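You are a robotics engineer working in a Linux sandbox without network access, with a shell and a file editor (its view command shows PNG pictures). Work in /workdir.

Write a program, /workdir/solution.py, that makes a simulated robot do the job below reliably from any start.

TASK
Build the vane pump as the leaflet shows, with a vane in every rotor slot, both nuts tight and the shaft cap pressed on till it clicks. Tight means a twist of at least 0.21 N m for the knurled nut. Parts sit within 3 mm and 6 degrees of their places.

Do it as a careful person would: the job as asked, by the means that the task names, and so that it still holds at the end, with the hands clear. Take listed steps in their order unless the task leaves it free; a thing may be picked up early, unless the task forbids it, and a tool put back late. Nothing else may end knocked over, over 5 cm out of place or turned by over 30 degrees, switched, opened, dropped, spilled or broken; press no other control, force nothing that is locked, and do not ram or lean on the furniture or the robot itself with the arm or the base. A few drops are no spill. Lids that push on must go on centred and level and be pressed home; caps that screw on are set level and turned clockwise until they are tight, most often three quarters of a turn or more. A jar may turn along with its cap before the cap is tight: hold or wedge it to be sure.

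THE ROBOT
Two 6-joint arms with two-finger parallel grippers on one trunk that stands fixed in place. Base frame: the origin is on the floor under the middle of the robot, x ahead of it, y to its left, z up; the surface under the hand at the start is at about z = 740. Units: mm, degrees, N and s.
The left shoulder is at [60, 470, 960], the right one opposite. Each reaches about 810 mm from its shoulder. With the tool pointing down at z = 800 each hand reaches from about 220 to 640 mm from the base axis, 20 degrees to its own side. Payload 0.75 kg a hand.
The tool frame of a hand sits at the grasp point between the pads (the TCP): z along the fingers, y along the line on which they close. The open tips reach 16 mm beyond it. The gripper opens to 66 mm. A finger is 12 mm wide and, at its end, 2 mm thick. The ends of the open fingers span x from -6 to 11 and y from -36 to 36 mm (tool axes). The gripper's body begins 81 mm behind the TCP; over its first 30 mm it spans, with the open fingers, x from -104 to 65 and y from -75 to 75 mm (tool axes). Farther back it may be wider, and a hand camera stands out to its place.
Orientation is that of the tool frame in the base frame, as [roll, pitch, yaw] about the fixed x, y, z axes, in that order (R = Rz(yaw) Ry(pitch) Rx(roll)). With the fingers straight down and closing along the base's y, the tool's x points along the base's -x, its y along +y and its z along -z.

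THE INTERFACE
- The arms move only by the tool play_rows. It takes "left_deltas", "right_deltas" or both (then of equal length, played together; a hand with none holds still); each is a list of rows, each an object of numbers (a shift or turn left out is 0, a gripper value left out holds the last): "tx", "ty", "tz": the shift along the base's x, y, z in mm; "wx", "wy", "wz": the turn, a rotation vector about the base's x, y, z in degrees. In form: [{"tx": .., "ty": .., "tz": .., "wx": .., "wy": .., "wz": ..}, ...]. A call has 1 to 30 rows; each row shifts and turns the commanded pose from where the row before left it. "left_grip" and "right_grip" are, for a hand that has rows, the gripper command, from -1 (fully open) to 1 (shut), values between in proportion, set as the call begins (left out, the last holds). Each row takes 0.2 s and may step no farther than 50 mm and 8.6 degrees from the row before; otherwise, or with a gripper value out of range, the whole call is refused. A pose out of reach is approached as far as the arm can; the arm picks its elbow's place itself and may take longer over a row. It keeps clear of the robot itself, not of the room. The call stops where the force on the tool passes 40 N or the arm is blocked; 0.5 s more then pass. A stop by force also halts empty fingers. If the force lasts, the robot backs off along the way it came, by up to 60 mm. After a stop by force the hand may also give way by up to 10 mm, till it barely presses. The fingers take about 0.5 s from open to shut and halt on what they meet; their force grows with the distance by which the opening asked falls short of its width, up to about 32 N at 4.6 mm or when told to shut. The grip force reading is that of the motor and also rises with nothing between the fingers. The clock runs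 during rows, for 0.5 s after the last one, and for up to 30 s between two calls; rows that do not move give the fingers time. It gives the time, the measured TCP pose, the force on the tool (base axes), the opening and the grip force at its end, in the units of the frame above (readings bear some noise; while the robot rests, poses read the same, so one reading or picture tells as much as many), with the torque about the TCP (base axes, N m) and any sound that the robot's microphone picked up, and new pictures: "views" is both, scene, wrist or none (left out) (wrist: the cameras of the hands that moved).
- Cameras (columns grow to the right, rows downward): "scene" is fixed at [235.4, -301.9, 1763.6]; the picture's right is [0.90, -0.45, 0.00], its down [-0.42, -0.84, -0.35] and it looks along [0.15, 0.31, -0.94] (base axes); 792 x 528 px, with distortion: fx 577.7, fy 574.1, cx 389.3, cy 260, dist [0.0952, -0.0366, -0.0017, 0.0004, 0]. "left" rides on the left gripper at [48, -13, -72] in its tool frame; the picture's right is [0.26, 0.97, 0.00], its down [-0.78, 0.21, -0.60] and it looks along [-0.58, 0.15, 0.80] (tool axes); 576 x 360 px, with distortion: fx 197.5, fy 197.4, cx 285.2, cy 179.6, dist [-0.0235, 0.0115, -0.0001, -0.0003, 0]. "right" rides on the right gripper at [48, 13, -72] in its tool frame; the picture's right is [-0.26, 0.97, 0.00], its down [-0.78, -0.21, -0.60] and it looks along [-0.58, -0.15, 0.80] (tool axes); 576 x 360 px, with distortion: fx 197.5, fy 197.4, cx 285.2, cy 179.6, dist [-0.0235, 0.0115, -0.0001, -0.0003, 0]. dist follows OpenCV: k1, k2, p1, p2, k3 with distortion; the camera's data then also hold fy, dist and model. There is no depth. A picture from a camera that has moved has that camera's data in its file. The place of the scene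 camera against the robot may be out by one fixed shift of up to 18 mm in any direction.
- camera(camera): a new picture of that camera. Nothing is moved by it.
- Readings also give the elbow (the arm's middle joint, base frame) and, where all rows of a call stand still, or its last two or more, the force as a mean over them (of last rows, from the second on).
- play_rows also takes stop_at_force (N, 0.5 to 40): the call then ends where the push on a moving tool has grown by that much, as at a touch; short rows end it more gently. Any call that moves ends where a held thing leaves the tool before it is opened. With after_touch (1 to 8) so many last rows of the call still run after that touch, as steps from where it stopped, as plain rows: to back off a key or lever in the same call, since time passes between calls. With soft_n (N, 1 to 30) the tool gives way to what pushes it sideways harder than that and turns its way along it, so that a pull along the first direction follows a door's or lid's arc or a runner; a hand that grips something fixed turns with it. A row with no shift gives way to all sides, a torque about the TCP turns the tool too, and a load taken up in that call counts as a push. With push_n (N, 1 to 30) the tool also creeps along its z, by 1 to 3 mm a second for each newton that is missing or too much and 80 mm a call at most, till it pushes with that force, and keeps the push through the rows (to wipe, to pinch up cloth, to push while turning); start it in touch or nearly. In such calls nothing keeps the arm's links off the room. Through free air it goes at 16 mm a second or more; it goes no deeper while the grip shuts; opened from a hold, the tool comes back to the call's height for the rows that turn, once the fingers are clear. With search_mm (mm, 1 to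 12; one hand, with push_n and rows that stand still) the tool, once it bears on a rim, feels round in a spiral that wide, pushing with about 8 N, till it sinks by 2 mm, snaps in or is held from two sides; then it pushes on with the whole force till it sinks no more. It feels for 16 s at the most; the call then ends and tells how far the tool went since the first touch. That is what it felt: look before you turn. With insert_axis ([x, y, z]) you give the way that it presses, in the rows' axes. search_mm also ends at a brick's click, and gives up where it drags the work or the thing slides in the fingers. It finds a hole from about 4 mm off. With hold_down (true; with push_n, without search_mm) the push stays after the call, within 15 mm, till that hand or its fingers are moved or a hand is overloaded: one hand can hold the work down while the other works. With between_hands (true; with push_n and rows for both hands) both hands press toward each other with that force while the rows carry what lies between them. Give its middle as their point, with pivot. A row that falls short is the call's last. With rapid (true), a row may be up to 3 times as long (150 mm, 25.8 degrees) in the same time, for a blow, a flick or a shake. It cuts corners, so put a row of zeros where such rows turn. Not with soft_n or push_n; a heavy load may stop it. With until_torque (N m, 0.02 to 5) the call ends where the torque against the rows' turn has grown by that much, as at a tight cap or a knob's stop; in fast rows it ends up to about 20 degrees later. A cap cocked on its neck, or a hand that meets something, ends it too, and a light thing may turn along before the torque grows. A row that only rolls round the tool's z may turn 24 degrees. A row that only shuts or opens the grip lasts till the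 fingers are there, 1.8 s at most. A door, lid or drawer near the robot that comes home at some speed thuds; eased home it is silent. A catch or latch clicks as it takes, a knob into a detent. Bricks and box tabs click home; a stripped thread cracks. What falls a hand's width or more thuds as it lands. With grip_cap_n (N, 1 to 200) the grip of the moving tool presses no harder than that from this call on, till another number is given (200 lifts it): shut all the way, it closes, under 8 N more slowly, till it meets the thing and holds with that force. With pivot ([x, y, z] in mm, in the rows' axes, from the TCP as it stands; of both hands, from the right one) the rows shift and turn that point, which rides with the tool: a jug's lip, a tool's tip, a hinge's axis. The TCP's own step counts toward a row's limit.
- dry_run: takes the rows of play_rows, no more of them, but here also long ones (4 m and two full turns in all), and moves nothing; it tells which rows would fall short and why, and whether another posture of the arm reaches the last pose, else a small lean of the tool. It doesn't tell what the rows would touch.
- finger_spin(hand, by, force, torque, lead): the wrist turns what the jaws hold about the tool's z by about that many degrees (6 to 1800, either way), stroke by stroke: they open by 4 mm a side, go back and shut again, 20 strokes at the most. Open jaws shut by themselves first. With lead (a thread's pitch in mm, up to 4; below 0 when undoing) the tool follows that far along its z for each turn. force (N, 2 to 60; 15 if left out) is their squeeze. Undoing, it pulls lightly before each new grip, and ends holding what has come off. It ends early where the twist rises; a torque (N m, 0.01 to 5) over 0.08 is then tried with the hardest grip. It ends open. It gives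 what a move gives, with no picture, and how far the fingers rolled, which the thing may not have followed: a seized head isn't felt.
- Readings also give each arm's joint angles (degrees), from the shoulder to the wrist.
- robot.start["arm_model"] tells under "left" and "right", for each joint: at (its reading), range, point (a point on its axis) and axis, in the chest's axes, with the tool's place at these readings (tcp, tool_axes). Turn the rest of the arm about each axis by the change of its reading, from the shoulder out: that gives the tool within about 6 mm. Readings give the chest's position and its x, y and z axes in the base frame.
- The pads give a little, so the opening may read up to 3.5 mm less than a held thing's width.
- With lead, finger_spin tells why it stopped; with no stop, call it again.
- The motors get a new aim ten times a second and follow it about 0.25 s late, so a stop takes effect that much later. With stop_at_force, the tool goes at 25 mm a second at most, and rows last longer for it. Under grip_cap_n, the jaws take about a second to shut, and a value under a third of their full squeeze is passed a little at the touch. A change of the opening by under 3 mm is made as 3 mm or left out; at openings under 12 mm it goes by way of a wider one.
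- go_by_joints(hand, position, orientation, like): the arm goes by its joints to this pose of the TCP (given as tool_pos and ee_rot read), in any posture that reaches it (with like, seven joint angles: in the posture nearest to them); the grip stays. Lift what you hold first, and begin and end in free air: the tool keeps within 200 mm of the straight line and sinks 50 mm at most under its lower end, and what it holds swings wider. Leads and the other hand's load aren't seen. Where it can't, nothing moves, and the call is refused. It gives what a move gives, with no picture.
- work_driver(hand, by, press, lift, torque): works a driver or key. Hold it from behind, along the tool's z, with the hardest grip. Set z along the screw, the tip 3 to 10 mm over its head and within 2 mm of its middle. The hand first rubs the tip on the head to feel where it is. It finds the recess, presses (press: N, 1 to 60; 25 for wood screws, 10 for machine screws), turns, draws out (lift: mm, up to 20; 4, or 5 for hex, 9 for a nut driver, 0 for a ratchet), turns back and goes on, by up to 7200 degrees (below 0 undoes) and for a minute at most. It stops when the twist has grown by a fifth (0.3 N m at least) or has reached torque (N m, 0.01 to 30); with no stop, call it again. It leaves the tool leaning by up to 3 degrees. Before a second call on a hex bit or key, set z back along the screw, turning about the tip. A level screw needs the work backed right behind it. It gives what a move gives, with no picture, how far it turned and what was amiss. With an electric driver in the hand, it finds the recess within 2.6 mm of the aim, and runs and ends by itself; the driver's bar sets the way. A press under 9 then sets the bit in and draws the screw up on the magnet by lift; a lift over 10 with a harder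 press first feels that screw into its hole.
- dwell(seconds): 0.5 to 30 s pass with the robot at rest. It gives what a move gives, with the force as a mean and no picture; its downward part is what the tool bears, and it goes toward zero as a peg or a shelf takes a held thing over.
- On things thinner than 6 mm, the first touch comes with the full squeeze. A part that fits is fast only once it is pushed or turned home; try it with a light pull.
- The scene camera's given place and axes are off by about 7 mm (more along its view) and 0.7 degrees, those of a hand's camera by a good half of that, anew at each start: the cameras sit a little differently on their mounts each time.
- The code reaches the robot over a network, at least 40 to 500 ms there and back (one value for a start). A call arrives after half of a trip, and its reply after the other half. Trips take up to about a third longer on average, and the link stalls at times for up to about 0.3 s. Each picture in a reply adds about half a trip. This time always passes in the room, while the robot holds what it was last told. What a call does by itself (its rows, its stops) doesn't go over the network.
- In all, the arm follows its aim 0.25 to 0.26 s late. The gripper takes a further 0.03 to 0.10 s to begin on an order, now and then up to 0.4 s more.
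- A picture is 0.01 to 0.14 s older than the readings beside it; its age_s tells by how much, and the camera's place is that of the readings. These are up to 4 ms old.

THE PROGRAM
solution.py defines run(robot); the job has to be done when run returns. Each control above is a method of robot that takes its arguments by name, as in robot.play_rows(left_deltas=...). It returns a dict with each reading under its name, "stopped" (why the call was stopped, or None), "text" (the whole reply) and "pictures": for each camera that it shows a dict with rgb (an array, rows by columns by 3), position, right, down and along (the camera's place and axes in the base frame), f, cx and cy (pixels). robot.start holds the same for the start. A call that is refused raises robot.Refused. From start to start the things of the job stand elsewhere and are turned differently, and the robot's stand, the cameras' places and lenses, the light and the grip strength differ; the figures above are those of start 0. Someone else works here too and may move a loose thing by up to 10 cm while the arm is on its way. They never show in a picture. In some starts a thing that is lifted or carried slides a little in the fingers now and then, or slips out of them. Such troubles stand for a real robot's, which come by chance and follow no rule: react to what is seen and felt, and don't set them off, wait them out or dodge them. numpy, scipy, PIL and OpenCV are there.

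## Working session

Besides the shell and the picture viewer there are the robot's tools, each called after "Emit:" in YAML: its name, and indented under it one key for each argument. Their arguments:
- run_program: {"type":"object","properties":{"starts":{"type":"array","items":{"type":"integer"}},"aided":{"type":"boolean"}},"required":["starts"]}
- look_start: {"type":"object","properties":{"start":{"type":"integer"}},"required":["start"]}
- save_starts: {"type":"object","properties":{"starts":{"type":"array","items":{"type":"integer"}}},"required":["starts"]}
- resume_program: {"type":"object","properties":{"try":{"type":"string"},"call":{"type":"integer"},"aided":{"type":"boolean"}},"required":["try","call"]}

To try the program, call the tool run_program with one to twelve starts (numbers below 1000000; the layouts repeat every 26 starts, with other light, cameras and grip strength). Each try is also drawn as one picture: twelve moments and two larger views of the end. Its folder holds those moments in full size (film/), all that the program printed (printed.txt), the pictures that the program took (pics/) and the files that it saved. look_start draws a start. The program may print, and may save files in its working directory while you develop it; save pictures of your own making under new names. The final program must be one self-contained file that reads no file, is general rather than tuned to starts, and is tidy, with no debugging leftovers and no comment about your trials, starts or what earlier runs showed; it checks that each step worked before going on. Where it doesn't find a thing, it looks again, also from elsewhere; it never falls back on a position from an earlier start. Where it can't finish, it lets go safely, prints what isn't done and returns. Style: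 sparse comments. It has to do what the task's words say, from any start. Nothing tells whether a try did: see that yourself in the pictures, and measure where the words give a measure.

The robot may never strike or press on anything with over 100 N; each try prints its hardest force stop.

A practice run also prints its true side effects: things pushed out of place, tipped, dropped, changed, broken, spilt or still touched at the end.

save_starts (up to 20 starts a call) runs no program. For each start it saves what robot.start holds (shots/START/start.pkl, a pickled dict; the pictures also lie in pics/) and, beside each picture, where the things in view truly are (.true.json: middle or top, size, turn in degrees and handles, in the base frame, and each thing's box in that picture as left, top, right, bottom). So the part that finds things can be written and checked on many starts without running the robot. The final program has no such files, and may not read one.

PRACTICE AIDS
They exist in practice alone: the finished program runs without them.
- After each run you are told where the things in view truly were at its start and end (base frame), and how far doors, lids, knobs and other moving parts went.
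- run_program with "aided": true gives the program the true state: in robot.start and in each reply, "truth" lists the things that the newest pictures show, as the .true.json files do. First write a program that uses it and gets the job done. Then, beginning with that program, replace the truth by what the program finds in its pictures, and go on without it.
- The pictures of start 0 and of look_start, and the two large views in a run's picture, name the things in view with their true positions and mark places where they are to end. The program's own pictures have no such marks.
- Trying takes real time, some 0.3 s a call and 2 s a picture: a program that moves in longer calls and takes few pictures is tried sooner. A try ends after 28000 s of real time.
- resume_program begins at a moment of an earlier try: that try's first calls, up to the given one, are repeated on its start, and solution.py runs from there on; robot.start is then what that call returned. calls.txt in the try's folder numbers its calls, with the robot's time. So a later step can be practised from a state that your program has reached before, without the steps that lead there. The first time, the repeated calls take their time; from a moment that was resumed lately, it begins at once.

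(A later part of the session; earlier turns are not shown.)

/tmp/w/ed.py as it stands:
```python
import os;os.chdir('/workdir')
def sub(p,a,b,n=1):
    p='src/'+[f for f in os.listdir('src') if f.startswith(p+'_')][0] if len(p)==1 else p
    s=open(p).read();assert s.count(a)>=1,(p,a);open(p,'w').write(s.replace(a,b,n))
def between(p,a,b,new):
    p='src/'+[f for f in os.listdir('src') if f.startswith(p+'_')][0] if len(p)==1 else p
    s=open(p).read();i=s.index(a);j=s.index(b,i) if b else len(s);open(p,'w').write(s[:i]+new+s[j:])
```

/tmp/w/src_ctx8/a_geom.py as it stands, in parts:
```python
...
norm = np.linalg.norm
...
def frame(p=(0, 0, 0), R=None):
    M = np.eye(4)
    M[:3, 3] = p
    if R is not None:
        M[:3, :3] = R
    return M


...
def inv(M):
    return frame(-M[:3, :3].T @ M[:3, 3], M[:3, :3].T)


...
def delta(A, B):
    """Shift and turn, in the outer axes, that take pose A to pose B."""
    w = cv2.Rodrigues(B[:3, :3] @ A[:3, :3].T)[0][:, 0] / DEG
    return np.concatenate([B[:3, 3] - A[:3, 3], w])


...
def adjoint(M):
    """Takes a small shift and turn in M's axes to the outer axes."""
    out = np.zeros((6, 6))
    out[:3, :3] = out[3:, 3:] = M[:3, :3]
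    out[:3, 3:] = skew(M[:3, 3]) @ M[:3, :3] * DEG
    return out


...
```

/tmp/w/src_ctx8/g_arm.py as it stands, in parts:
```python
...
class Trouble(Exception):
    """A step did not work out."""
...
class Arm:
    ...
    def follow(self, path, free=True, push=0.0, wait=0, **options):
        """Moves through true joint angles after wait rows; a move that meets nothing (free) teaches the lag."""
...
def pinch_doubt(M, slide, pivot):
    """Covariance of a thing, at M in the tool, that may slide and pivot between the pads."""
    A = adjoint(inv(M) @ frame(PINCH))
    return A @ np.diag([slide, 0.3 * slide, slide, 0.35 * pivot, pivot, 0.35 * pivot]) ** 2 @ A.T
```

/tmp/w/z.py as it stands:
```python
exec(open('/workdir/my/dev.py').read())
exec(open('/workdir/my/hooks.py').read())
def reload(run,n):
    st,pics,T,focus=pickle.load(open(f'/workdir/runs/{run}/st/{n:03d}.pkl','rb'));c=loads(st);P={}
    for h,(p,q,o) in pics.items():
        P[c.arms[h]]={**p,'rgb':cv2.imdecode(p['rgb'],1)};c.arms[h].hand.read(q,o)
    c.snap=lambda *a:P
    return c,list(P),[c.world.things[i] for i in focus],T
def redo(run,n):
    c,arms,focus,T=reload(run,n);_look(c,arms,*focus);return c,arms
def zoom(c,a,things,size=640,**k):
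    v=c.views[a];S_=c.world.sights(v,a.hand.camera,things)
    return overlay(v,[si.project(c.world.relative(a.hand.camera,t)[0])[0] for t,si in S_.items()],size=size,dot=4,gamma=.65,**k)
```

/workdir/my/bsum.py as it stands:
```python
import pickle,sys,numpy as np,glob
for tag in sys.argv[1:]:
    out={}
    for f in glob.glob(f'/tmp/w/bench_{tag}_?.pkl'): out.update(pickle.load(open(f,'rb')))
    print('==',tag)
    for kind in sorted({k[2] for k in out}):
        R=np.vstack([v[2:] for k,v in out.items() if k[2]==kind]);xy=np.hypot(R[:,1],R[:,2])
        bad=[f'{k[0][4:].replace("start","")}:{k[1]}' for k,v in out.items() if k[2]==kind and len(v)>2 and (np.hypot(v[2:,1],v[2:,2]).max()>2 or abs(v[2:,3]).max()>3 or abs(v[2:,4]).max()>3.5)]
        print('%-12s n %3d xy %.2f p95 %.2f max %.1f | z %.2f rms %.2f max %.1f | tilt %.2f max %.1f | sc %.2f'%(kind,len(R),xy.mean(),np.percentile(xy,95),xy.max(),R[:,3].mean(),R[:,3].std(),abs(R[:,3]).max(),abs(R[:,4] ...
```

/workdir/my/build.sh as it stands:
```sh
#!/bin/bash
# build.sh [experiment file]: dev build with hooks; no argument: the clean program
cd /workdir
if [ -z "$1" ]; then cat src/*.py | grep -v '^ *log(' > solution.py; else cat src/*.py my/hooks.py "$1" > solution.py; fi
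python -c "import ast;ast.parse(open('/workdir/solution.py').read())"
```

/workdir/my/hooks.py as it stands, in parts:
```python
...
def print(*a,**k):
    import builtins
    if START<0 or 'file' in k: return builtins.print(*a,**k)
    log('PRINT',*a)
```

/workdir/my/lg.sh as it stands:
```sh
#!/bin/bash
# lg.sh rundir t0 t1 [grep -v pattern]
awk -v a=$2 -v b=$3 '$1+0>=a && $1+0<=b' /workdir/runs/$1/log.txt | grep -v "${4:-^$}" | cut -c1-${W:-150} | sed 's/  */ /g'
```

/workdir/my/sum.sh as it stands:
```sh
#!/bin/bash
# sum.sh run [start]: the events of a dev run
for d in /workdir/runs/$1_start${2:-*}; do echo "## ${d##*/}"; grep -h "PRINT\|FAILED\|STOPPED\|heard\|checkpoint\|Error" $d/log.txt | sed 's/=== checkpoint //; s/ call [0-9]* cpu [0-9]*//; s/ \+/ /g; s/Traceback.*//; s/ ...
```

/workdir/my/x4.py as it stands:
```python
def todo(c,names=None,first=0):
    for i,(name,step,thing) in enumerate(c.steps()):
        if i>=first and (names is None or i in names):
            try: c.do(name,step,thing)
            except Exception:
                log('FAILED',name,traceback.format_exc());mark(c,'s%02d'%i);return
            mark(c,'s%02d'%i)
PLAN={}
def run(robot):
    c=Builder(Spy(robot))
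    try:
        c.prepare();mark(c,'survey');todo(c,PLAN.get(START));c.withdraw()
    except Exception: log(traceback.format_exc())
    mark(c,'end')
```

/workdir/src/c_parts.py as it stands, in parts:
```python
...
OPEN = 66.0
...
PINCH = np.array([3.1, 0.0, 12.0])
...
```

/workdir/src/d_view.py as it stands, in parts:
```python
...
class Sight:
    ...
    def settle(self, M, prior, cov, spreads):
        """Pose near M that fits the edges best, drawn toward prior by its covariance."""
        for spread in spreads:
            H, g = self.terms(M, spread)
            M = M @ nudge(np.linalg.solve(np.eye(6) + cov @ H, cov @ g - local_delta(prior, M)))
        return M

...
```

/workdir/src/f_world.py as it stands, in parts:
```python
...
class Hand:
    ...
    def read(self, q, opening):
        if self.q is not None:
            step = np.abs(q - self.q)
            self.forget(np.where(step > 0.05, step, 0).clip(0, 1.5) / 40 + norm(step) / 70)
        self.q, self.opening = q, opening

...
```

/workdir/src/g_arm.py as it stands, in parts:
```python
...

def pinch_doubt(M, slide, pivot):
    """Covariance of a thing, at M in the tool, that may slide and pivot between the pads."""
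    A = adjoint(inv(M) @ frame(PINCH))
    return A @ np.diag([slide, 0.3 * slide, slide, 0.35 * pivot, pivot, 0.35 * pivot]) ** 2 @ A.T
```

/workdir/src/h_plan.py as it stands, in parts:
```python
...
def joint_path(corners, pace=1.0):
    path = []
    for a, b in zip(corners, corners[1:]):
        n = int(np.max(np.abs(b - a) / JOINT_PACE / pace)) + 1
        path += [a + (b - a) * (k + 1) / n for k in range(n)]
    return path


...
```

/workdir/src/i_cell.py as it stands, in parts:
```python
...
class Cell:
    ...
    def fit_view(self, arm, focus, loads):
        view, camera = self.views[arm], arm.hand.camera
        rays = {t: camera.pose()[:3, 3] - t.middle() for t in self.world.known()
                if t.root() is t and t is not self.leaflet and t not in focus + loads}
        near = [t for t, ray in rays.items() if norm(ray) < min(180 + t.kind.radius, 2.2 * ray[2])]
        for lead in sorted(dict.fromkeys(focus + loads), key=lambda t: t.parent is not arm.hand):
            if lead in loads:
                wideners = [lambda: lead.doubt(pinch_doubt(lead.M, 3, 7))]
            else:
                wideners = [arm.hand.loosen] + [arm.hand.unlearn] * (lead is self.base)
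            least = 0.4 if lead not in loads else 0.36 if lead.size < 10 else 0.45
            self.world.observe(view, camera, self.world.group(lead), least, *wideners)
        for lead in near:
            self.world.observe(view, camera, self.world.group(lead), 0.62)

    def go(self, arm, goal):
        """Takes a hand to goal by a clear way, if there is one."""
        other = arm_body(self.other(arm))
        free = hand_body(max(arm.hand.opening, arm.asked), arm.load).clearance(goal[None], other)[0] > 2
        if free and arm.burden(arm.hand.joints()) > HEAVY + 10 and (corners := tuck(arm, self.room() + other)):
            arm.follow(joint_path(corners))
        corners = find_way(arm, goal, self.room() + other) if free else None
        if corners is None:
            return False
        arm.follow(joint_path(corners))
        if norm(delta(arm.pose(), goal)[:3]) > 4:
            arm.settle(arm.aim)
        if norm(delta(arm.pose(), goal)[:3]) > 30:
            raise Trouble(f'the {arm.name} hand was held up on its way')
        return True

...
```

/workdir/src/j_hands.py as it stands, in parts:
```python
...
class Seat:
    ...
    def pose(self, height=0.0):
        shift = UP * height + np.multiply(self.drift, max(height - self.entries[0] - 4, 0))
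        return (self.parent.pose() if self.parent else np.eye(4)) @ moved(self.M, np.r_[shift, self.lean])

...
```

```bash
cd /workdir; W=200 my/lg.sh 037_start188 655 700 ' mv ' | cut -c1-175; cat my/zm.py | head -30; rm -f my/a.png; python my/zm.py 037_start188 4 45 147l 149l 151l 153l 147r 149r 151r 153r
```

```text
 658.6 look 142 l[0.5 -0.1 1] vane:0.82/33
 660.3 grip l 0 -> 3.1 [0.1 -0.1 0]
 661.1 look 143 l[0 0 0] vane:0.80/20 held [7 -0.5 32.9] t1.7 inB [142.6 -190.4 -63.3 169.3]
 664.1 look 144 l[0 0 0] vane:0.84/20 held [6.8 -0.5 32.9] t2.0 inB [140.7 -191.7 -28.8 169.2]
 673.4 look 145 l[-0.9 -0.4 -2.1] body:0.74/144 rotor:0.00/0 vane:0.73/20 held [7 -0.6 32.9] t1.1 inB [-12.1 15.2 55 -60.5]
 679.9 look 146 l[0.3 -0.1 0.4] r[2.1 -4.7 2.1] body:0.67/241 rotor:0.72/101 vane:0.68/20 held [7.1 -0.6 32.8] t1.4 inB [-12.7 14.8 52.9 -60.6]
 682.4 look 147 l[0.1 0 0.2] r[-0.2 -0.2 -0.1] body:0.66/237 rotor:0.73/163 vane:0.67/25 held [7.2 -0.6 32.7] t0.8 inB [-10.2 15.3 38.4 -60]
 684.7 look 148 l[-0.1 0.1 -0.5] r[-0.1 0 -0.1] body:0.67/246 rotor:0.71/162 vane:0.55/21 held [6.8 -0.6 32.9] t0.7 inB [-9.9 14.4 31.9 -60.2]
 687.5 look 149 l[0.2 -0.1 0.3] r[0.1 -0.1 0] body:0.67/241 rotor:0.71/163 vane:0.76/21 held [7.5 -1.8 33.6] t2.4 inB [-6.4 14.2 31.2 -59.3]
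 691.0 look 150 l[-0.1 0.2 -0.3] r[-0.1 0 0] body:0.67/245 rotor:0.74/162 vane:0.65/23 held [8.7 -2.7 32.4] t3.5 inB [-5.3 12.1 34.1 -60.8]
 693.4 look 151 l[0.2 -0.1 0.4] r[0 0 -0.1] body:0.65/239 rotor:0.78/166 vane:0.74/26 held [9.6 -4.1 30.8] t6.0 inB [-6.1 14.4 35.6 -59]
 696.8 look 152 l[0.3 -0.2 0] r[0.1 0 -0.1] body:0.61/220 rotor:0.75/174 vane:0.74/9 held [9.6 -4.1 30.9] t0.9 inB [-9.6 11.7 31 -61.1]
 696.8 off [1.2 -2.5 23.7 -0.5 0.5 -0.6]
# zm.py run cols half names... : re-fits looks and shows crops centred on the load (or the focus thing)
exec(open('/tmp/w/z.py').read())
def log(*a): pass
run,cols,half=sys.argv[1],int(sys.argv[2]),int(sys.argv[3]);ims=[]
size=min(1400//cols,460)
for n in sys.argv[4:]:
    c,arms,focus,T=reload(run,int(n[:-1]));_look(c,arms,*focus)
    a=c.arms['left' if n[-1]=='l' else 'right'];v=c.views[a];cam=a.hand.camera
    t=([x.load for x in c.arms.values() if x.load] or focus[::-1] or [c.base])[0]
    if os.environ.get('T'): t=eval(os.environ['T'])
    ce=v.pixels(xf(inv(cam.pose()),t.middle()))
    S_=c.world.sights(v,cam,[x for x in c.world.known() if x is not c.leaflet])
    im=overlay(v,[] if os.environ.get('RAW') else [si.project(c.world.relative(cam,x)[0])[0] for x,si in S_.items()],size=size,centre=ce,half=half,dot=3,gamma=.7)
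    cv2.putText(im,n,(4,20),0,.7,(0,0,0),4);cv2.putText(im,n,(4,20),0,.7,(255,255,255),1);ims.append(im)
while len(ims)%cols: ims.append(ims[0]*0)
cv2.imwrite('/workdir/my/a.png',np.vstack([np.hstack(ims[i:i+cols]) for i in range(0,len(ims),cols)])[:,:,::-1])
```

View /workdir/my/a.png

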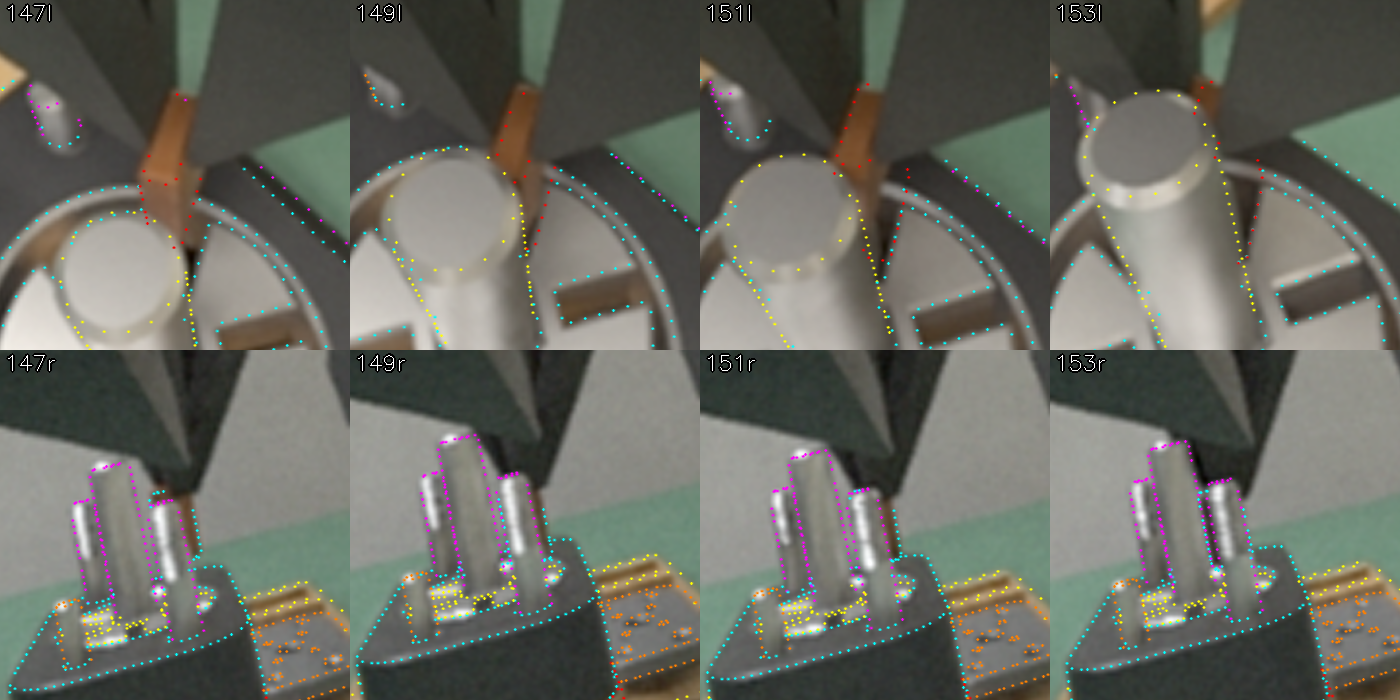

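```bash
cd /workdir; cat my/zz.py my/bench.sh; cat > /tmp/w/e2.py <<'EOF'
exec(open('/tmp/w/ed.py').read())
sub('g','''def pinch_doubt(M, slide, pivot):
    """Covariance of a thing, at M in the tool, that may slide and pivot between the pads."""
    A = adjoint(inv(M) @ frame(PINCH))
    return A @ np.diag([slide, 0.3 * slide, slide, 0.35 * pivot, pivot, 0.35 * pivot]) ** 2 @ A.T
''','''def pinch_doubt(M, slide, pivot, width=OPEN):
    """Covariance of a thing, at M in the tool, that may slide and pivot between the pads; a thin one stays square."""
    A, rock = adjoint(inv(M) @ frame(PINCH)), 0.35 * min(width / 25, 1)
    return A @ np.diag([slide, 0.85 * rock * slide, slide, rock * pivot, pivot, rock * pivot]) ** 2 @ A.T
''')
sub('i','pinch_doubt(lead.M, 3, 7))','pinch_doubt(lead.M, 3, 7, lead.parent.opening))')
EOF
python /tmp/w/e2.py; grep -n "pinch_doubt" src/*.py
```

```text
# zz.py half run:first:show ... : replays a carry from look first with the present code and shows both cameras at look show
exec(open('/tmp/w/z.py').read())
def log(*a): pass
exec(os.environ.get('X',''))
half=int(sys.argv[1]);ims=[]
for a in sys.argv[2:]:
    run,first,show=a.split(':');run=glob.glob(f'/workdir/runs/*_start{run}')[-1].split('/')[-1] if '_' not in run else run;c=None
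    for n in range(int(first),int(show)+1):
        c2,arms,focus,T=reload(run,n);c=c or c2
        P={c.arms[a.name]:p for a,p in c2.snap().items()}
        for h in c.arms: c.arms[h].hand.read(c2.arms[h].hand.q,c2.arms[h].hand.opening)
        c.snap=lambda *a:P
        _look(c,list(P),*[c.world.things[c2.world.things.index(t)] for t in focus])
    t=[x.load for x in c.arms.values() if x.load][0]
    for arm in P:
        v=c.views[arm];cam=arm.hand.camera;S_=c.world.sights(v,cam,[t]+[x for x in c.world.known() if x.root() is c.base])
        im=overlay(v,[si.project(c.world.relative(cam,x)[0])[0] for x,si in S_.items()],size=380,centre=v.pixels(xf(inv(cam.pose()),t.middle())),half=half,dot=3,gamma=.7,
          text=a+arm.name[0]+(' %.2f/%d'%(S_[t].score(c.world.relative(cam,t)[0]),S_[t].size) if t in S_ else ' unseen'));ims.append(im)
save('/workdir/my/a.png',ims,4)
#!/bin/bash
# bench.sh tag kinds
cd /workdir; export OMP_NUM_THREADS=1 OPENBLAS_NUM_THREADS=1
python my/bench.py $1_0 $2 ${A:-030_start108 030_start111 030_start117 029_start30} &
python my/bench.py $1_1 $2 ${B:-030_start121 030_start28 030_start39 029_start123}; wait
python my/bsum.py $1
src/g_arm.py:198:        thing.put(self.hand, M, pinch_doubt(M, 1.0, 2.5))
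src/g_arm.py:207:def pinch_doubt(M, slide, pivot, width=OPEN):
src/i_cell.py:52:            load.doubt(pinch_doubt(load.M, 0.2 * jolt, 0.6 * jolt))
src/i_cell.py:65:                wideners = [lambda: lead.doubt(pinch_doubt(lead.M, 3, 7, lead.parent.opening))]
```

```bash
cd /workdir; rm -f my/a.png; python my/zz.py 45 037_start188:144:149 037_start188:144:151 037_start188:144:152 037_start188:144:153; cat my/bench.py | head -40
```

```text
# bench.py tag kinds runs... : replays the looks of each carry with the present code, and compares the load with the truth
exec(open('/tmp/w/z.py').read())
import re
def log(*a): pass
exec(os.environ.get('X',''))
NAMES={'vane':'pump vane','rotor':'slotted rotor','shaft':'pump shaft','nut':'knurled nut','cap':'shaft cap','cover':'pump cover','bronze plate':'bronze wear plate','steel plate':'steel port plate'}
tag,kinds=sys.argv[1],sys.argv[2].split(',');out={}
for run in sys.argv[3:]:
    lines=open(f'/workdir/runs/{run}/log.txt').read().split('\n');eps=[];cur=None;contact=False
    for l in lines:
        if ' mv ' in l: contact=' c ' in l or 'c p' in l
        m=re.search(r'look (\d+) ',l)
        if m:
            if 'held' in l:
                if cur is None: cur=[];eps.append(cur)
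                cur.append((int(m[1]),3 if contact else 1,l))
            else: cur=None
        if 'PRINT' in l or ' grip ' in l: cur=None
    for ep in eps:
        if run=="030_start108" and ep[0][0]>100 or len(ep)<4 or not any(k in ep[0][2] for k in kinds): continue
        c=None;rows=[]
        for n,jolt,l in ep[:22]:
            c2,arms,focus,T=reload(run,n)
            if c is None: c=c2
            P={c.arms[a.name]:p for a,p in c2.snap().items()}
            for h in c.arms: c.arms[h].hand.read(c2.arms[h].hand.q,c2.arms[h].hand.opening)
            c.snap=lambda *a:P
            _look(c,list(P),*[c.world.things[c2.world.things.index(t)] for t in focus],jolt=jolt)
            load=[a.load for a in c.arms.values() if a.load][0]
            b=c.base.pose();B=flat(480+50*round((b[0,3]-480)/50),50*round(b[1,3]/50),802,-90)
            est=xf(B@inv(b),load.middle())
            ts=[t for t in T or [] if t['name']==NAMES.get(load.kind.name,load.kind.name)]
            if ts and focus and norm(est[:2]-B[:2,3])<60:
                t=min(ts,key=lambda t:norm(np.array(t['centre'])-est))
                if norm(t["centre"]-est)<9: rows.append((n,*(est-t['centre']),tilt_of(inv(b)@load.pose())-t['tilt'],load.score,load.size))
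        if rows: out[run,ep[0][0],load.kind.name]=np.array(rows)
pickle.dump(out,open(f'/tmp/w/bench_{tag}.pkl','wb'))
```

View /workdir/my/a.png

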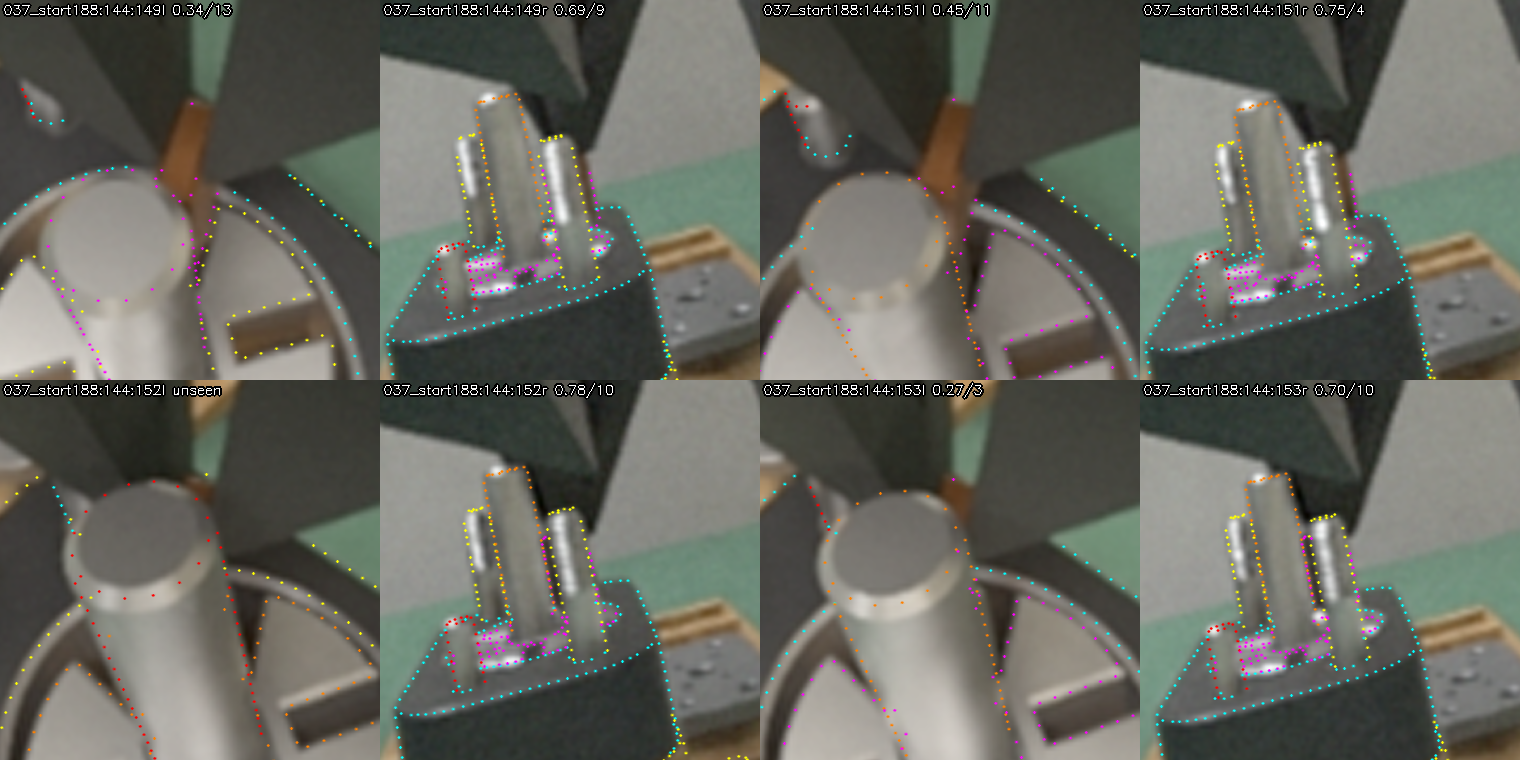

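```bash
cd /workdir; cat > /tmp/w/e3.py <<'EOF'
exec(open('/tmp/w/ed.py').read())
sub('i','''        arm.follow(joint_path(corners))
        if norm(delta(arm.pose(), goal)[:3]) > 4:
            arm.settle(arm.aim)
        if norm(delta(arm.pose(), goal)[:3]) > 30:
            raise Trouble(f'the {arm.name} hand was held up on its way')
        return True
''','''        if arm.follow(joint_path(corners))['stopped']:
            raise Trouble(f'the {arm.name} hand was stopped on its way')
        if norm(delta(arm.pose(), goal)[:3]) > 4:
            arm.settle(arm.aim)
        return norm(delta(arm.pose(), goal)[:3]) < 30
''')
EOF
grep -h STOPPED runs/03[0-7]_*/log.txt | sed 's/^ *[0-9.]* //; s/row [0-9]*/row/; s/; the comm.*//' | cut -c1-110 | sort | uniq -c; grep -h "out of reach" runs/03[0-7]_*/log.txt | cut -c1-200 | tail -8
```

```text
      3 STOPPED play_rows stopped in row (left hand): the force on the tool passed its limit at 40 N (the readings are
      1 STOPPED play_rows stopped in row (left hand): the force on the tool passed its limit at 42 N (the readings are
      6 STOPPED play_rows stopped in row (left hand): the held thing left the tool
      2 STOPPED play_rows stopped in row (right hand): the held thing left the tool
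1513.2 TEXT left hand out of reach, approached as far as the arm can: row 2 (row 2: the arm would meet the robot's body; short by 6.0 mm and 0.0 degrees)
1515.3 TEXT left hand out of reach, approached as far as the arm can: row 2 (row 2: the arm would meet the robot's body; short by 6.0 mm and 0.0 degrees)
1517.3 TEXT left hand out of reach, approached as far as the arm can: row 2 (row 2: the arm would meet the robot's body; short by 7.0 mm and 0.0 degrees)
1519.2 TEXT left hand out of reach, approached as far as the arm can: row 1 (row 1: the arm would meet the robot's body; short by 3.0 mm and 0.0 degrees)
1522.3 TEXT left hand out of reach, approached as far as the arm can: row 1 (row 1: the arm would meet the robot's body; short by 3.0 mm and 0.0 degrees)
1524.2 TEXT left hand out of reach, approached as far as the arm can: row 1 (row 1: the arm would meet the robot's body; short by 3.0 mm and 0.0 degrees)
1526.1 TEXT left hand out of reach, approached as far as the arm can: row 1 (row 1: the arm would meet the robot's body; short by 3.0 mm and 0.0 degrees)
 647.3 TEXT left hand out of reach, approached as far as the arm can: row 20 (row 20: the arm would meet the other arm; short by 3.0 mm and 0.0 degrees)
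```

```bash
cd /workdir; python /tmp/w/e3.py; my/build.sh my/x4.py; du -sh runs; df -h /workdir | tail -1
```

```text
15G	runs
/dev/vda        252G   17G   65G  21% /
```

Emit:
run_program:
  starts: [193,194,196,197,198,200]
  aided: true

```text
start 193: the program ran to its end; ended at 1913 s after 938 calls; force stops 0; side effects: none; picture: runs/038_start193/film.png
truly, at the start (base frame, mm): bronze wear plate middle [456.0, 337.0, 762.0], turned -88.0 degrees; cam ring middle [332.0, 258.0, 751.0], turned 8.0 degrees; steel port plate middle [560.0, 340.0, 762.0], turned -88.0 degrees; pump cover middle [618.0, 164.0, 749.0], turned 155.0 degrees; dowel pin middle [510.0, -50.0, 778.0], turned -75.0 degrees; dowel pin middle [521.0, -88.0, 778.0], turned -75.0 degrees; pump shaft middle [534.0, -137.0, 791.0], turned -75.0 degrees; slotted rotor middle [547.0, -206.0, 777.0], turned -75.0 degrees; pump vane middle [431.0, -72.0, 770.0], turned 15.0 degrees; pump vane middle [441.0, -106.0, 770.0], turned 15.0 degrees; pump vane middle [450.0, -141.0, 770.0], turned 15.0 degrees; pump vane middle [460.0, -176.0, 770.0], turned 15.0 degrees; pump vane middle [469.0, -210.0, 770.0], turned 15.0 degrees; pump vane middle [479.0, -245.0, 770.0], turned 15.0 degrees; knurled nut middle [246.0, 35.0, 751.0], turned 113.0 degrees; knurled nut middle [378.0, 93.0, 751.0], turned -81.0 degrees
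truly, at the end (base frame, mm): bronze wear plate middle [480.0, 100.0, 806.0], turned -90.0 degrees; cam ring middle [480.0, 100.0, 821.0], turned -90.0 degrees; steel port plate middle [480.0, 100.0, 836.0], turned -90.0 degrees; pump cover middle [480.0, 100.0, 849.0], turned 90.0 degrees; knurled nut middle [467.0, 135.0, 865.0], turned -90.0 degrees; knurled nut middle [493.0, 65.0, 865.0], turned -56.0 degrees; shaft cap middle [480.0, 100.0, 872.0], turned -38.0 degrees; ribbed board middle [506.0, 404.0, 749.0], turned -88.0 degrees; pump parts holder middle [495.0, -147.0, 753.0], turned -75.0 degrees

start 194: the program ran to its end; ended at 2115 s after 990 calls; force stops 1, the hardest at 40 N; side effects: none; picture: runs/038_start194/film.png
truly, at the start (base frame, mm): bronze wear plate middle [485.0, 117.0, 762.0], turned -96.0 degrees; cam ring middle [352.0, 152.0, 751.0], turned 19.0 degrees; steel port plate middle [589.0, 106.0, 762.0], turned -96.0 degrees; pump cover middle [569.0, 262.0, 767.0], turned -158.0 degrees; dowel pin middle [504.0, -301.0, 778.0], turned -103.0 degrees; dowel pin middle [494.0, -340.0, 778.0], turned -103.0 degrees; pump shaft middle [483.0, -389.0, 791.0], turned -103.0 degrees; slotted rotor middle [461.0, -456.0, 777.0], turned -103.0 degrees; pump vane middle [424.0, -283.0, 770.0], turned -13.0 degrees; pump vane middle [415.0, -318.0, 770.0], turned -13.0 degrees; pump vane middle [407.0, -353.0, 770.0], turned -13.0 degrees; pump vane middle [399.0, -388.0, 770.0], turned -13.0 degrees; pump vane middle [391.0, -423.0, 770.0], turned -13.0 degrees; pump vane middle [382.0, -458.0, 770.0], turned -13.0 degrees; knurled nut middle [380.0, -24.0, 751.0], turned -39.0 degrees; knurled nut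 middle [346.0, -202.0, 751.0], turned 57.0 degrees
truly, at the end (base frame, mm): bronze wear plate middle [480.0, -100.0, 806.0], turned -90.0 degrees; cam ring middle [480.0, -100.0, 821.0], turned -90.0 degrees; steel port plate middle [480.0, -100.0, 836.0], turned 90.0 degrees; pump cover middle [480.0, -100.0, 849.0], turned 90.0 degrees; pump shaft middle [480.0, -100.0, 827.0], turned -91.0 degrees; knurled nut middle [467.0, -65.0, 865.0], turned -15.0 degrees; knurled nut middle [493.0, -135.0, 865.0], turned 125.0 degrees; shaft cap middle [480.0, -100.0, 872.0], turned 155.0 degrees; pump parts holder middle [444.0, -380.0, 753.0], turned -103.0 degrees; ribbed board middle [544.0, 176.0, 749.0], turned -96.0 degrees

start 196: the program ran to its end; ended at 1350 s after 836 calls; force stops 0; side effects: pump cover is still touched; picture: runs/038_start196/film.png
truly, at the start (base frame, mm): bronze wear plate middle [514.0, 236.0, 762.0], turned -86.0 degrees; cam ring middle [492.0, 431.0, 761.0], turned 63.0 degrees; steel port plate middle [618.0, 244.0, 762.0], turned -86.0 degrees; dowel pin middle [629.0, -180.0, 778.0], turned -87.0 degrees; dowel pin middle [631.0, -220.0, 778.0], turned -87.0 degrees; pump shaft middle [634.0, -270.0, 791.0], turned -87.0 degrees; slotted rotor middle [632.0, -340.0, 777.0], turned -87.0 degrees; pump vane middle [547.0, -185.0, 770.0], turned 3.0 degrees; pump vane middle [549.0, -221.0, 770.0], turned 3.0 degrees; pump vane middle [551.0, -257.0, 770.0], turned 3.0 degrees; pump vane middle [553.0, -293.0, 770.0], turned 3.0 degrees; pump vane middle [555.0, -328.0, 770.0], turned 3.0 degrees; pump vane middle [557.0, -364.0, 770.0], turned 3.0 degrees; knurled nut middle [417.0, 53.0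, 751.0], turned 59.0 degrees; knurled nut middle [469.0, -274.0, 751.0], turned -148.0 degrees; shaft cap middle [661.0, -127.0, 748.0], turned 61.0 degrees
truly, at the end (base frame, mm): bronze wear plate middle [530.0, 0.0, 806.0], turned -90.0 degrees; cam ring middle [530.0, 0.0, 821.0], turned -90.0 degrees; steel port plate middle [324.0, 165.0, 744.0], turned -99.0 degrees; pump cover middle [533.0, -18.0, 906.0], turned 94.0 degrees; dowel pin middle [543.0, 35.0, 818.0], turned -17.0 degrees; dowel pin middle [517.0, -35.0, 818.0], turned -63.0 degrees; pump shaft middle [530.0, 0.0, 827.0], turned -90.0 degrees; slotted rotor middle [530.0, -1.0, 821.0], turned 30.0 degrees; pump vane middle [544.0, -8.0, 821.0], turned -30.0 degrees; pump vane middle [544.0, 7.0, 821.0], turned 30.0 degrees; knurled nut middle [417.0, 53.0, 751.0], turned 59.0 degrees; knurled nut middle [469.0, -274.0, 751.0], turned -148.0 degrees; shaft cap middle [661.0, -127.0, 748.0], turned 61.0 degrees; leaflet middle [827.0, -22.0, 873.0], turned -90.0 degrees; pump parts holder middle [594.0, -272.0, 753.0], turned -87.0 degrees; ribbed board middle [561.0, 305.0, 749.0], turned -86.0 degrees

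start 197: the program ran to its end; ended at 2053 s after 1058 calls; force stops 0; side effects: none; picture: runs/038_start197/film.png
truly, at the start (base frame, mm): bronze wear plate middle [466.0, 176.0, 762.0], turned -80.0 degrees; cam ring middle [395.0, 53.0, 758.0], turned 107.0 degrees; steel port plate middle [569.0, 194.0, 762.0], turned -80.0 degrees; pump cover middle [551.0, 382.0, 760.0], turned -150.0 degrees; dowel pin middle [485.0, -149.0, 778.0], turned -100.0 degrees; dowel pin middle [478.0, -188.0, 778.0], turned -100.0 degrees; pump shaft middle [469.0, -237.0, 791.0], turned -100.0 degrees; slotted rotor middle [451.0, -305.0, 777.0], turned -100.0 degrees; pump vane middle [405.0, -134.0, 770.0], turned -10.0 degrees; pump vane middle [398.0, -170.0, 770.0], turned -10.0 degrees; pump vane middle [392.0, -205.0, 770.0], turned -10.0 degrees; pump vane middle [385.0, -240.0, 770.0], turned -10.0 degrees; pump vane middle [379.0, -276.0, 770.0], turned -10.0 degrees; pump vane middle [373.0, -311.0, 770.0], turned -10.0 degrees; knurled nut middle [602.0, -116.0, 751.0], turned 136.0 degrees; knurled nut middle [508.0, -405.0, 751.0], turned 170.0 degrees
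truly, at the end (base frame, mm): bronze wear plate middle [480.0, 0.0, 806.0], turned -90.0 degrees; cam ring middle [480.0, 0.0, 821.0], turned 90.0 degrees; steel port plate middle [480.0, 0.0, 836.0], turned -90.0 degrees; pump cover middle [480.0, 0.0, 849.0], turned 90.0 degrees; knurled nut middle [467.0, 35.0, 865.0], turned 119.0 degrees; knurled nut middle [493.0, -35.0, 865.0], turned -120.0 degrees; shaft cap middle [480.0, 0.0, 872.0], turned 95.0 degrees; pump parts holder middle [430.0, -230.0, 753.0], turned -100.0 degrees; ribbed board middle [506.0, 249.0, 749.0], turned -80.0 degrees

start 198: the program ran to its end; ended at 2098 s after 968 calls; force stops 0; side effects: none; picture: runs/038_start198/film.png
truly, at the start (base frame, mm): bronze wear plate middle [420.0, 255.0, 762.0], turned -75.0 degrees; cam ring middle [312.0, 280.0, 756.0], turned 171.0 degrees; steel port plate middle [521.0, 283.0, 762.0], turned -75.0 degrees; pump cover middle [533.0, 433.0, 763.0], turned -157.0 degrees; dowel pin middle [475.0, -62.0, 778.0], turned -86.0 degrees; dowel pin middle [478.0, -102.0, 778.0], turned -86.0 degrees; pump shaft middle [481.0, -151.0, 791.0], turned -86.0 degrees; slotted rotor middle [481.0, -222.0, 777.0], turned -86.0 degrees; pump vane middle [393.0, -68.0, 770.0], turned 4.0 degrees; pump vane middle [396.0, -104.0, 770.0], turned 4.0 degrees; pump vane middle [398.0, -140.0, 770.0], turned 4.0 degrees; pump vane middle [401.0, -175.0, 770.0], turned 4.0 degrees; pump vane middle [404.0, -211.0, 770.0], turned 4.0 degrees; pump vane middle [406.0, -247.0, 770.0], turned 4.0 degrees; knurled nut middle [557.0, -247.0, 751.0], turned 166.0 degrees; knurled nut middle [619.0, -300.0, 751.0], turned 12.0 degrees
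truly, at the end (base frame, mm): bronze wear plate middle [480.0, 50.0, 806.0], turned -90.0 degrees; cam ring middle [480.0, 50.0, 821.0], turned -90.0 degrees; steel port plate middle [480.0, 50.0, 836.0], turned -90.0 degrees; pump cover middle [480.0, 50.0, 849.0], turned 90.0 degrees; knurled nut middle [467.0, 85.0, 865.0], turned -139.0 degrees; knurled nut middle [493.0, 15.0, 865.0], turned 54.0 degrees; shaft cap middle [480.0, 50.0, 872.0], turned -113.0 degrees; ribbed board middle [453.0, 331.0, 749.0], turned -75.0 degrees; pump parts holder middle [441.0, -154.0, 753.0], turned -86.0 degrees

start 200: the program ran to its end; ended at 1929 s after 990 calls; force stops 0; side effects: none; picture: runs/038_start200/film.png
truly, at the start (base frame, mm): bronze wear plate middle [325.0, 133.0, 762.0], turned -99.0 degrees; cam ring middle [310.0, 348.0, 757.0], turned -120.0 degrees; steel port plate middle [427.0, 116.0, 762.0], turned -99.0 degrees; pump cover middle [447.0, 289.0, 764.0], turned -144.0 degrees; dowel pin middle [534.0, -162.0, 778.0], turned -69.0 degrees; dowel pin middle [548.0, -200.0, 778.0], turned -69.0 degrees; pump shaft middle [566.0, -246.0, 791.0], turned -69.0 degrees; slotted rotor middle [586.0, -314.0, 777.0], turned -69.0 degrees; pump vane middle [457.0, -192.0, 770.0], turned 21.0 degrees; pump vane middle [470.0, -226.0, 770.0], turned 21.0 degrees; pump vane middle [483.0, -259.0, 770.0], turned 21.0 degrees; pump vane middle [496.0, -293.0, 770.0], turned 21.0 degrees; pump vane middle [509.0, -326.0, 770.0], turned 21.0 degrees; pump vane middle [522.0, -360.0, 770.0], turned 21.0 degrees; knurled nut middle [345.0, -49.0, 751.0], turned 97.0 degrees; knurled nut middle [407.0, -457.0, 751.0], turned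 -166.0 degrees
truly, at the end (base frame, mm): bronze wear plate middle [480.0, -50.0, 806.0], turned -90.0 degrees; cam ring middle [480.0, -50.0, 821.0], turned -90.0 degrees; steel port plate middle [480.0, -50.0, 836.0], turned -90.0 degrees; pump cover middle [480.0, -50.0, 849.0], turned 90.0 degrees; pump shaft middle [480.0, -50.0, 827.0], turned -28.0 degrees; knurled nut middle [467.0, -15.0, 865.0], turned 106.0 degrees; knurled nut middle [493.0, -85.0, 865.0], turned -49.0 degrees; shaft cap middle [480.0, -50.0, 872.0], turned -22.0 degrees; ribbed board middle [386.0, 188.0, 749.0], turned -99.0 degrees; pump parts holder middle [529.0, -261.0, 753.0], turned -69.0 degrees
```

```bash
cd /workdir; my/sum.sh 038 | sed 's/[0-9]* s[0-9][0-9];//g'; grep -c probes runs/038_*/log.txt | tr '\n' ' '; grep checkpoint runs/038_start196/log.txt | tail -4
```

```text
## 038_start193
 44 survey;422 ! cam ring is not where it was;1895 heard: snap;1913 end;
## 038_start194
 44 survey;1104 STOP(left hand): the force on the tool passed its limit at 40 N ;1105 ! left hand was stopped on its way;1683 ! nut is not where it was;2102 heard: snap;2114 end;
## 038_start196
 98 survey;1139 ! steel plate is not where it was;1337 ! steel plate does not go in;1344 !re is nowhere to leave the steel plate;1345 !re is nowhere to leave the steel plate;1346 !re is nowhere to leave the steel plate;1348 !re is nowhere to leave the steel plate;1348 FAILED fitting the steel plate ;1349 PRINT there is nowhere to leave the steel plate;1350 end;
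## 038_start197
 65 survey;134 ! right hand cannot reach where it has to go;1189 ! cover is not where it was;1311 STOP(right hand): the held thing left the tool;1312 ! nut has slipped from the fingers;1608 ! nut is not where it was;2039 heard: snap;2053 end;
## 038_start198
 48 survey;2078 heard: snap;2097 end;
## 038_start200
 46 survey;1912 heard: snap;1929 end;
runs/038_start193/log.txt:0 runs/038_start194/log.txt:1 runs/038_start196/log.txt:0 runs/038_start197/log.txt:0 runs/038_start198/log.txt:0 runs/038_start200/log.txt:0 1105.0 === checkpoint s11 call 670 cpu 139
1126.6 === checkpoint s12 call 687 cpu 140
1348.0 === checkpoint s13 call 834 cpu 168
1350.1 === checkpoint end call 836 cpu 168
```

```bash
cd /workdir; my/lg.sh 038_start196 0 99 ' mv \| grip' | cut -c1-120;  my/lg.sh 038_start196 1126 1215 ' mv \| grip' | cut -c1-130; rm -f my/a.png; python - <<'EOF'
import cv2,glob
fs=sorted(glob.glob('/workdir/runs/038_start196/pics/*scene.png'));print(fs)
ims=[cv2.imread(f) for f in fs[:2]]
import numpy as np
cv2.imwrite('/workdir/my/a.png',np.hstack(ims))
EOF
```

```text
 24.1 TEXT taken
 33.9 TEXT taken
 39.3 TEXT taken
 45.1 look 1 l[-1.4 -3.2 -1.6] board:0.72/287
 48.8 look 2 l[4.6 -1.4 -7.3] body:0.80/208
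 52.9 look 3 r[0 6.1 1.3] tray:0.91/198
 55.1 look 4 l[1.3 -0.4 -0.8] body:0.77/219
 63.2 look 5 l[-3.7 -4.1 7.2] cover:0.54/110
 63.2 direct inf detour 1.0
 67.4 look 6 l[-1.6 -1.5 0.4] cover:0.60/226
 70.4 look 7 l[-1 -0.3 0.8] cover:0.55/275
 73.8 look 8 l[-0.5 0.2 -0.1] cover:0.50/329
 76.4 look 9 l[0 0.3 -0.1] cover:0.49/331 held [6.7 0.1 20.6] t0.3 inB [-239.9 78.8 -49.7 3.4]
 79.3 look 10 l[-0.1 0 -0.3] cover:0.47/330 held [6.7 0.2 20.7] t1.2 inB [-241.6 74.8 -21.5 3.5]
 88.3 look 11 l[0 0 0] cover:0.46/331 held [6.7 0.2 20.7] t0.3 inB [-161.5 -209.8 -30.2 -8.1]
 98.3 look 12 l[0 0.2 4.3] cover:0.59/205
 98.3 === checkpoint survey call 58 cpu 11
 98.3 direct 0.3 detour inf
 [4. 4. 1.3 0.1 1.6 2.5]
 [4. 4. 1.3 0.1 1.6 2.5]
 [4. 4. 1.3 0.2 1.6 2.5]
 [4. 4. 1.3 0.3 1.6 2.5]
 [4. 4. 1.4 0.4 1.6 2.5]]
 File "solution.py", line 2676, in todo
 try: c.do(name,step,thing)
 ~~~~^^^^^^^^^^^^^^^^^
 File "solution.py", line 2549, in do
 raise Trouble(f'{name}: given up')
<run_path>.Trouble: fitting the steel plate: given up

1126.6 rotor -0.6 TRUE [530 0 821] yaw 31 tilt 0
1126.6 === checkpoint s12 call 687 cpu 140
1126.6 direct 1.5 detour 2.6
1139.2 look 244 l[-0.8 -2.2 -0.7] board:0.82/286 steel:0.20/216
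1139.2 PRINT fitting the steel plate: the steel plate is not where it was
1144.3 look 245 l[0.5 -0.1 -1.3] board:0.82/245
1146.1 look 246 l[0 -0.3 0.1] 
1151.6 look 247 l[0.6 0.4 0.1] 
1160.6 TEXT taken
1166.0 look 248 l[0.1 -1.1 0.7] steel:0.63/186
1168.0 look 249 l[0.1 -0.1 -0.1] steel:0.64/187
1168.0 direct 1.9 detour 2.7
1179.9 look 250 l[-0.8 -0.9 2.5] steel:0.61/196
1183.8 look 251 l[-0.4 -0.6 0.3] steel:0.53/256
1188.8 look 252 l[-0.3 -0.1 -0.3] steel:0.50/251
1193.0 look 253 l[-0.5 -0.6 0.1] steel:0.43/257 held [9.5 0.2 14.9] t12.1 inB [-434 115 -42.4 -18.5]
1195.9 look 254 l[0.8 0.5 1] steel:0.42/257 held [9.5 0.3 14.8] t12.0 inB [-434.2 113.9 -2.5 -19.2]
1203.7 look 255 l[1.4 1.8 -0.7] body:0.68/32 steel:0.64/252 held [26.6 0.9 11.4] t23.2 inB [-18.1 1.8 76.1 171.4]
1207.6 look 256 l[-0.1 -0.1 0] r[1.3 -0.2 -0.8] body:0.59/105 steel:0.64/254 held [26.6 0.7 11.5] t23.3 inB [-18.1 1.4 75.1 171]
1212.0 look 257 l[0.4 0 -0.3] r[0.4 -0.1 -0.4] body:0.70/53 steel:0.62/253 held [26.6 0.4 11.3] t0.9 inB [1.8 -2.3 77.8 179.4]
1214.2 look 258 l[0 0 0.1] r[0.3 0.1 -0.2] body:0.68/72 steel:0.61/254 held [26.7 0.4 11.1] t0.4 inB [-0.2 -1.4 74.1 179.8]
['/workdir/runs/038_start196/pics/000_scene.png', '/workdir/runs/038_start196/pics/019_scene.png', '/workdir/runs/038_start196/pics/024_scene.png', '/workdir/runs/038_start196/pics/028_scene.png', '/workdir/runs/038_start196/pics/332_scene.png', '/workdir/runs/038_start196/pics/338_scene.png', '/workdir/runs/038_start196/pics/757_scene.png']
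```

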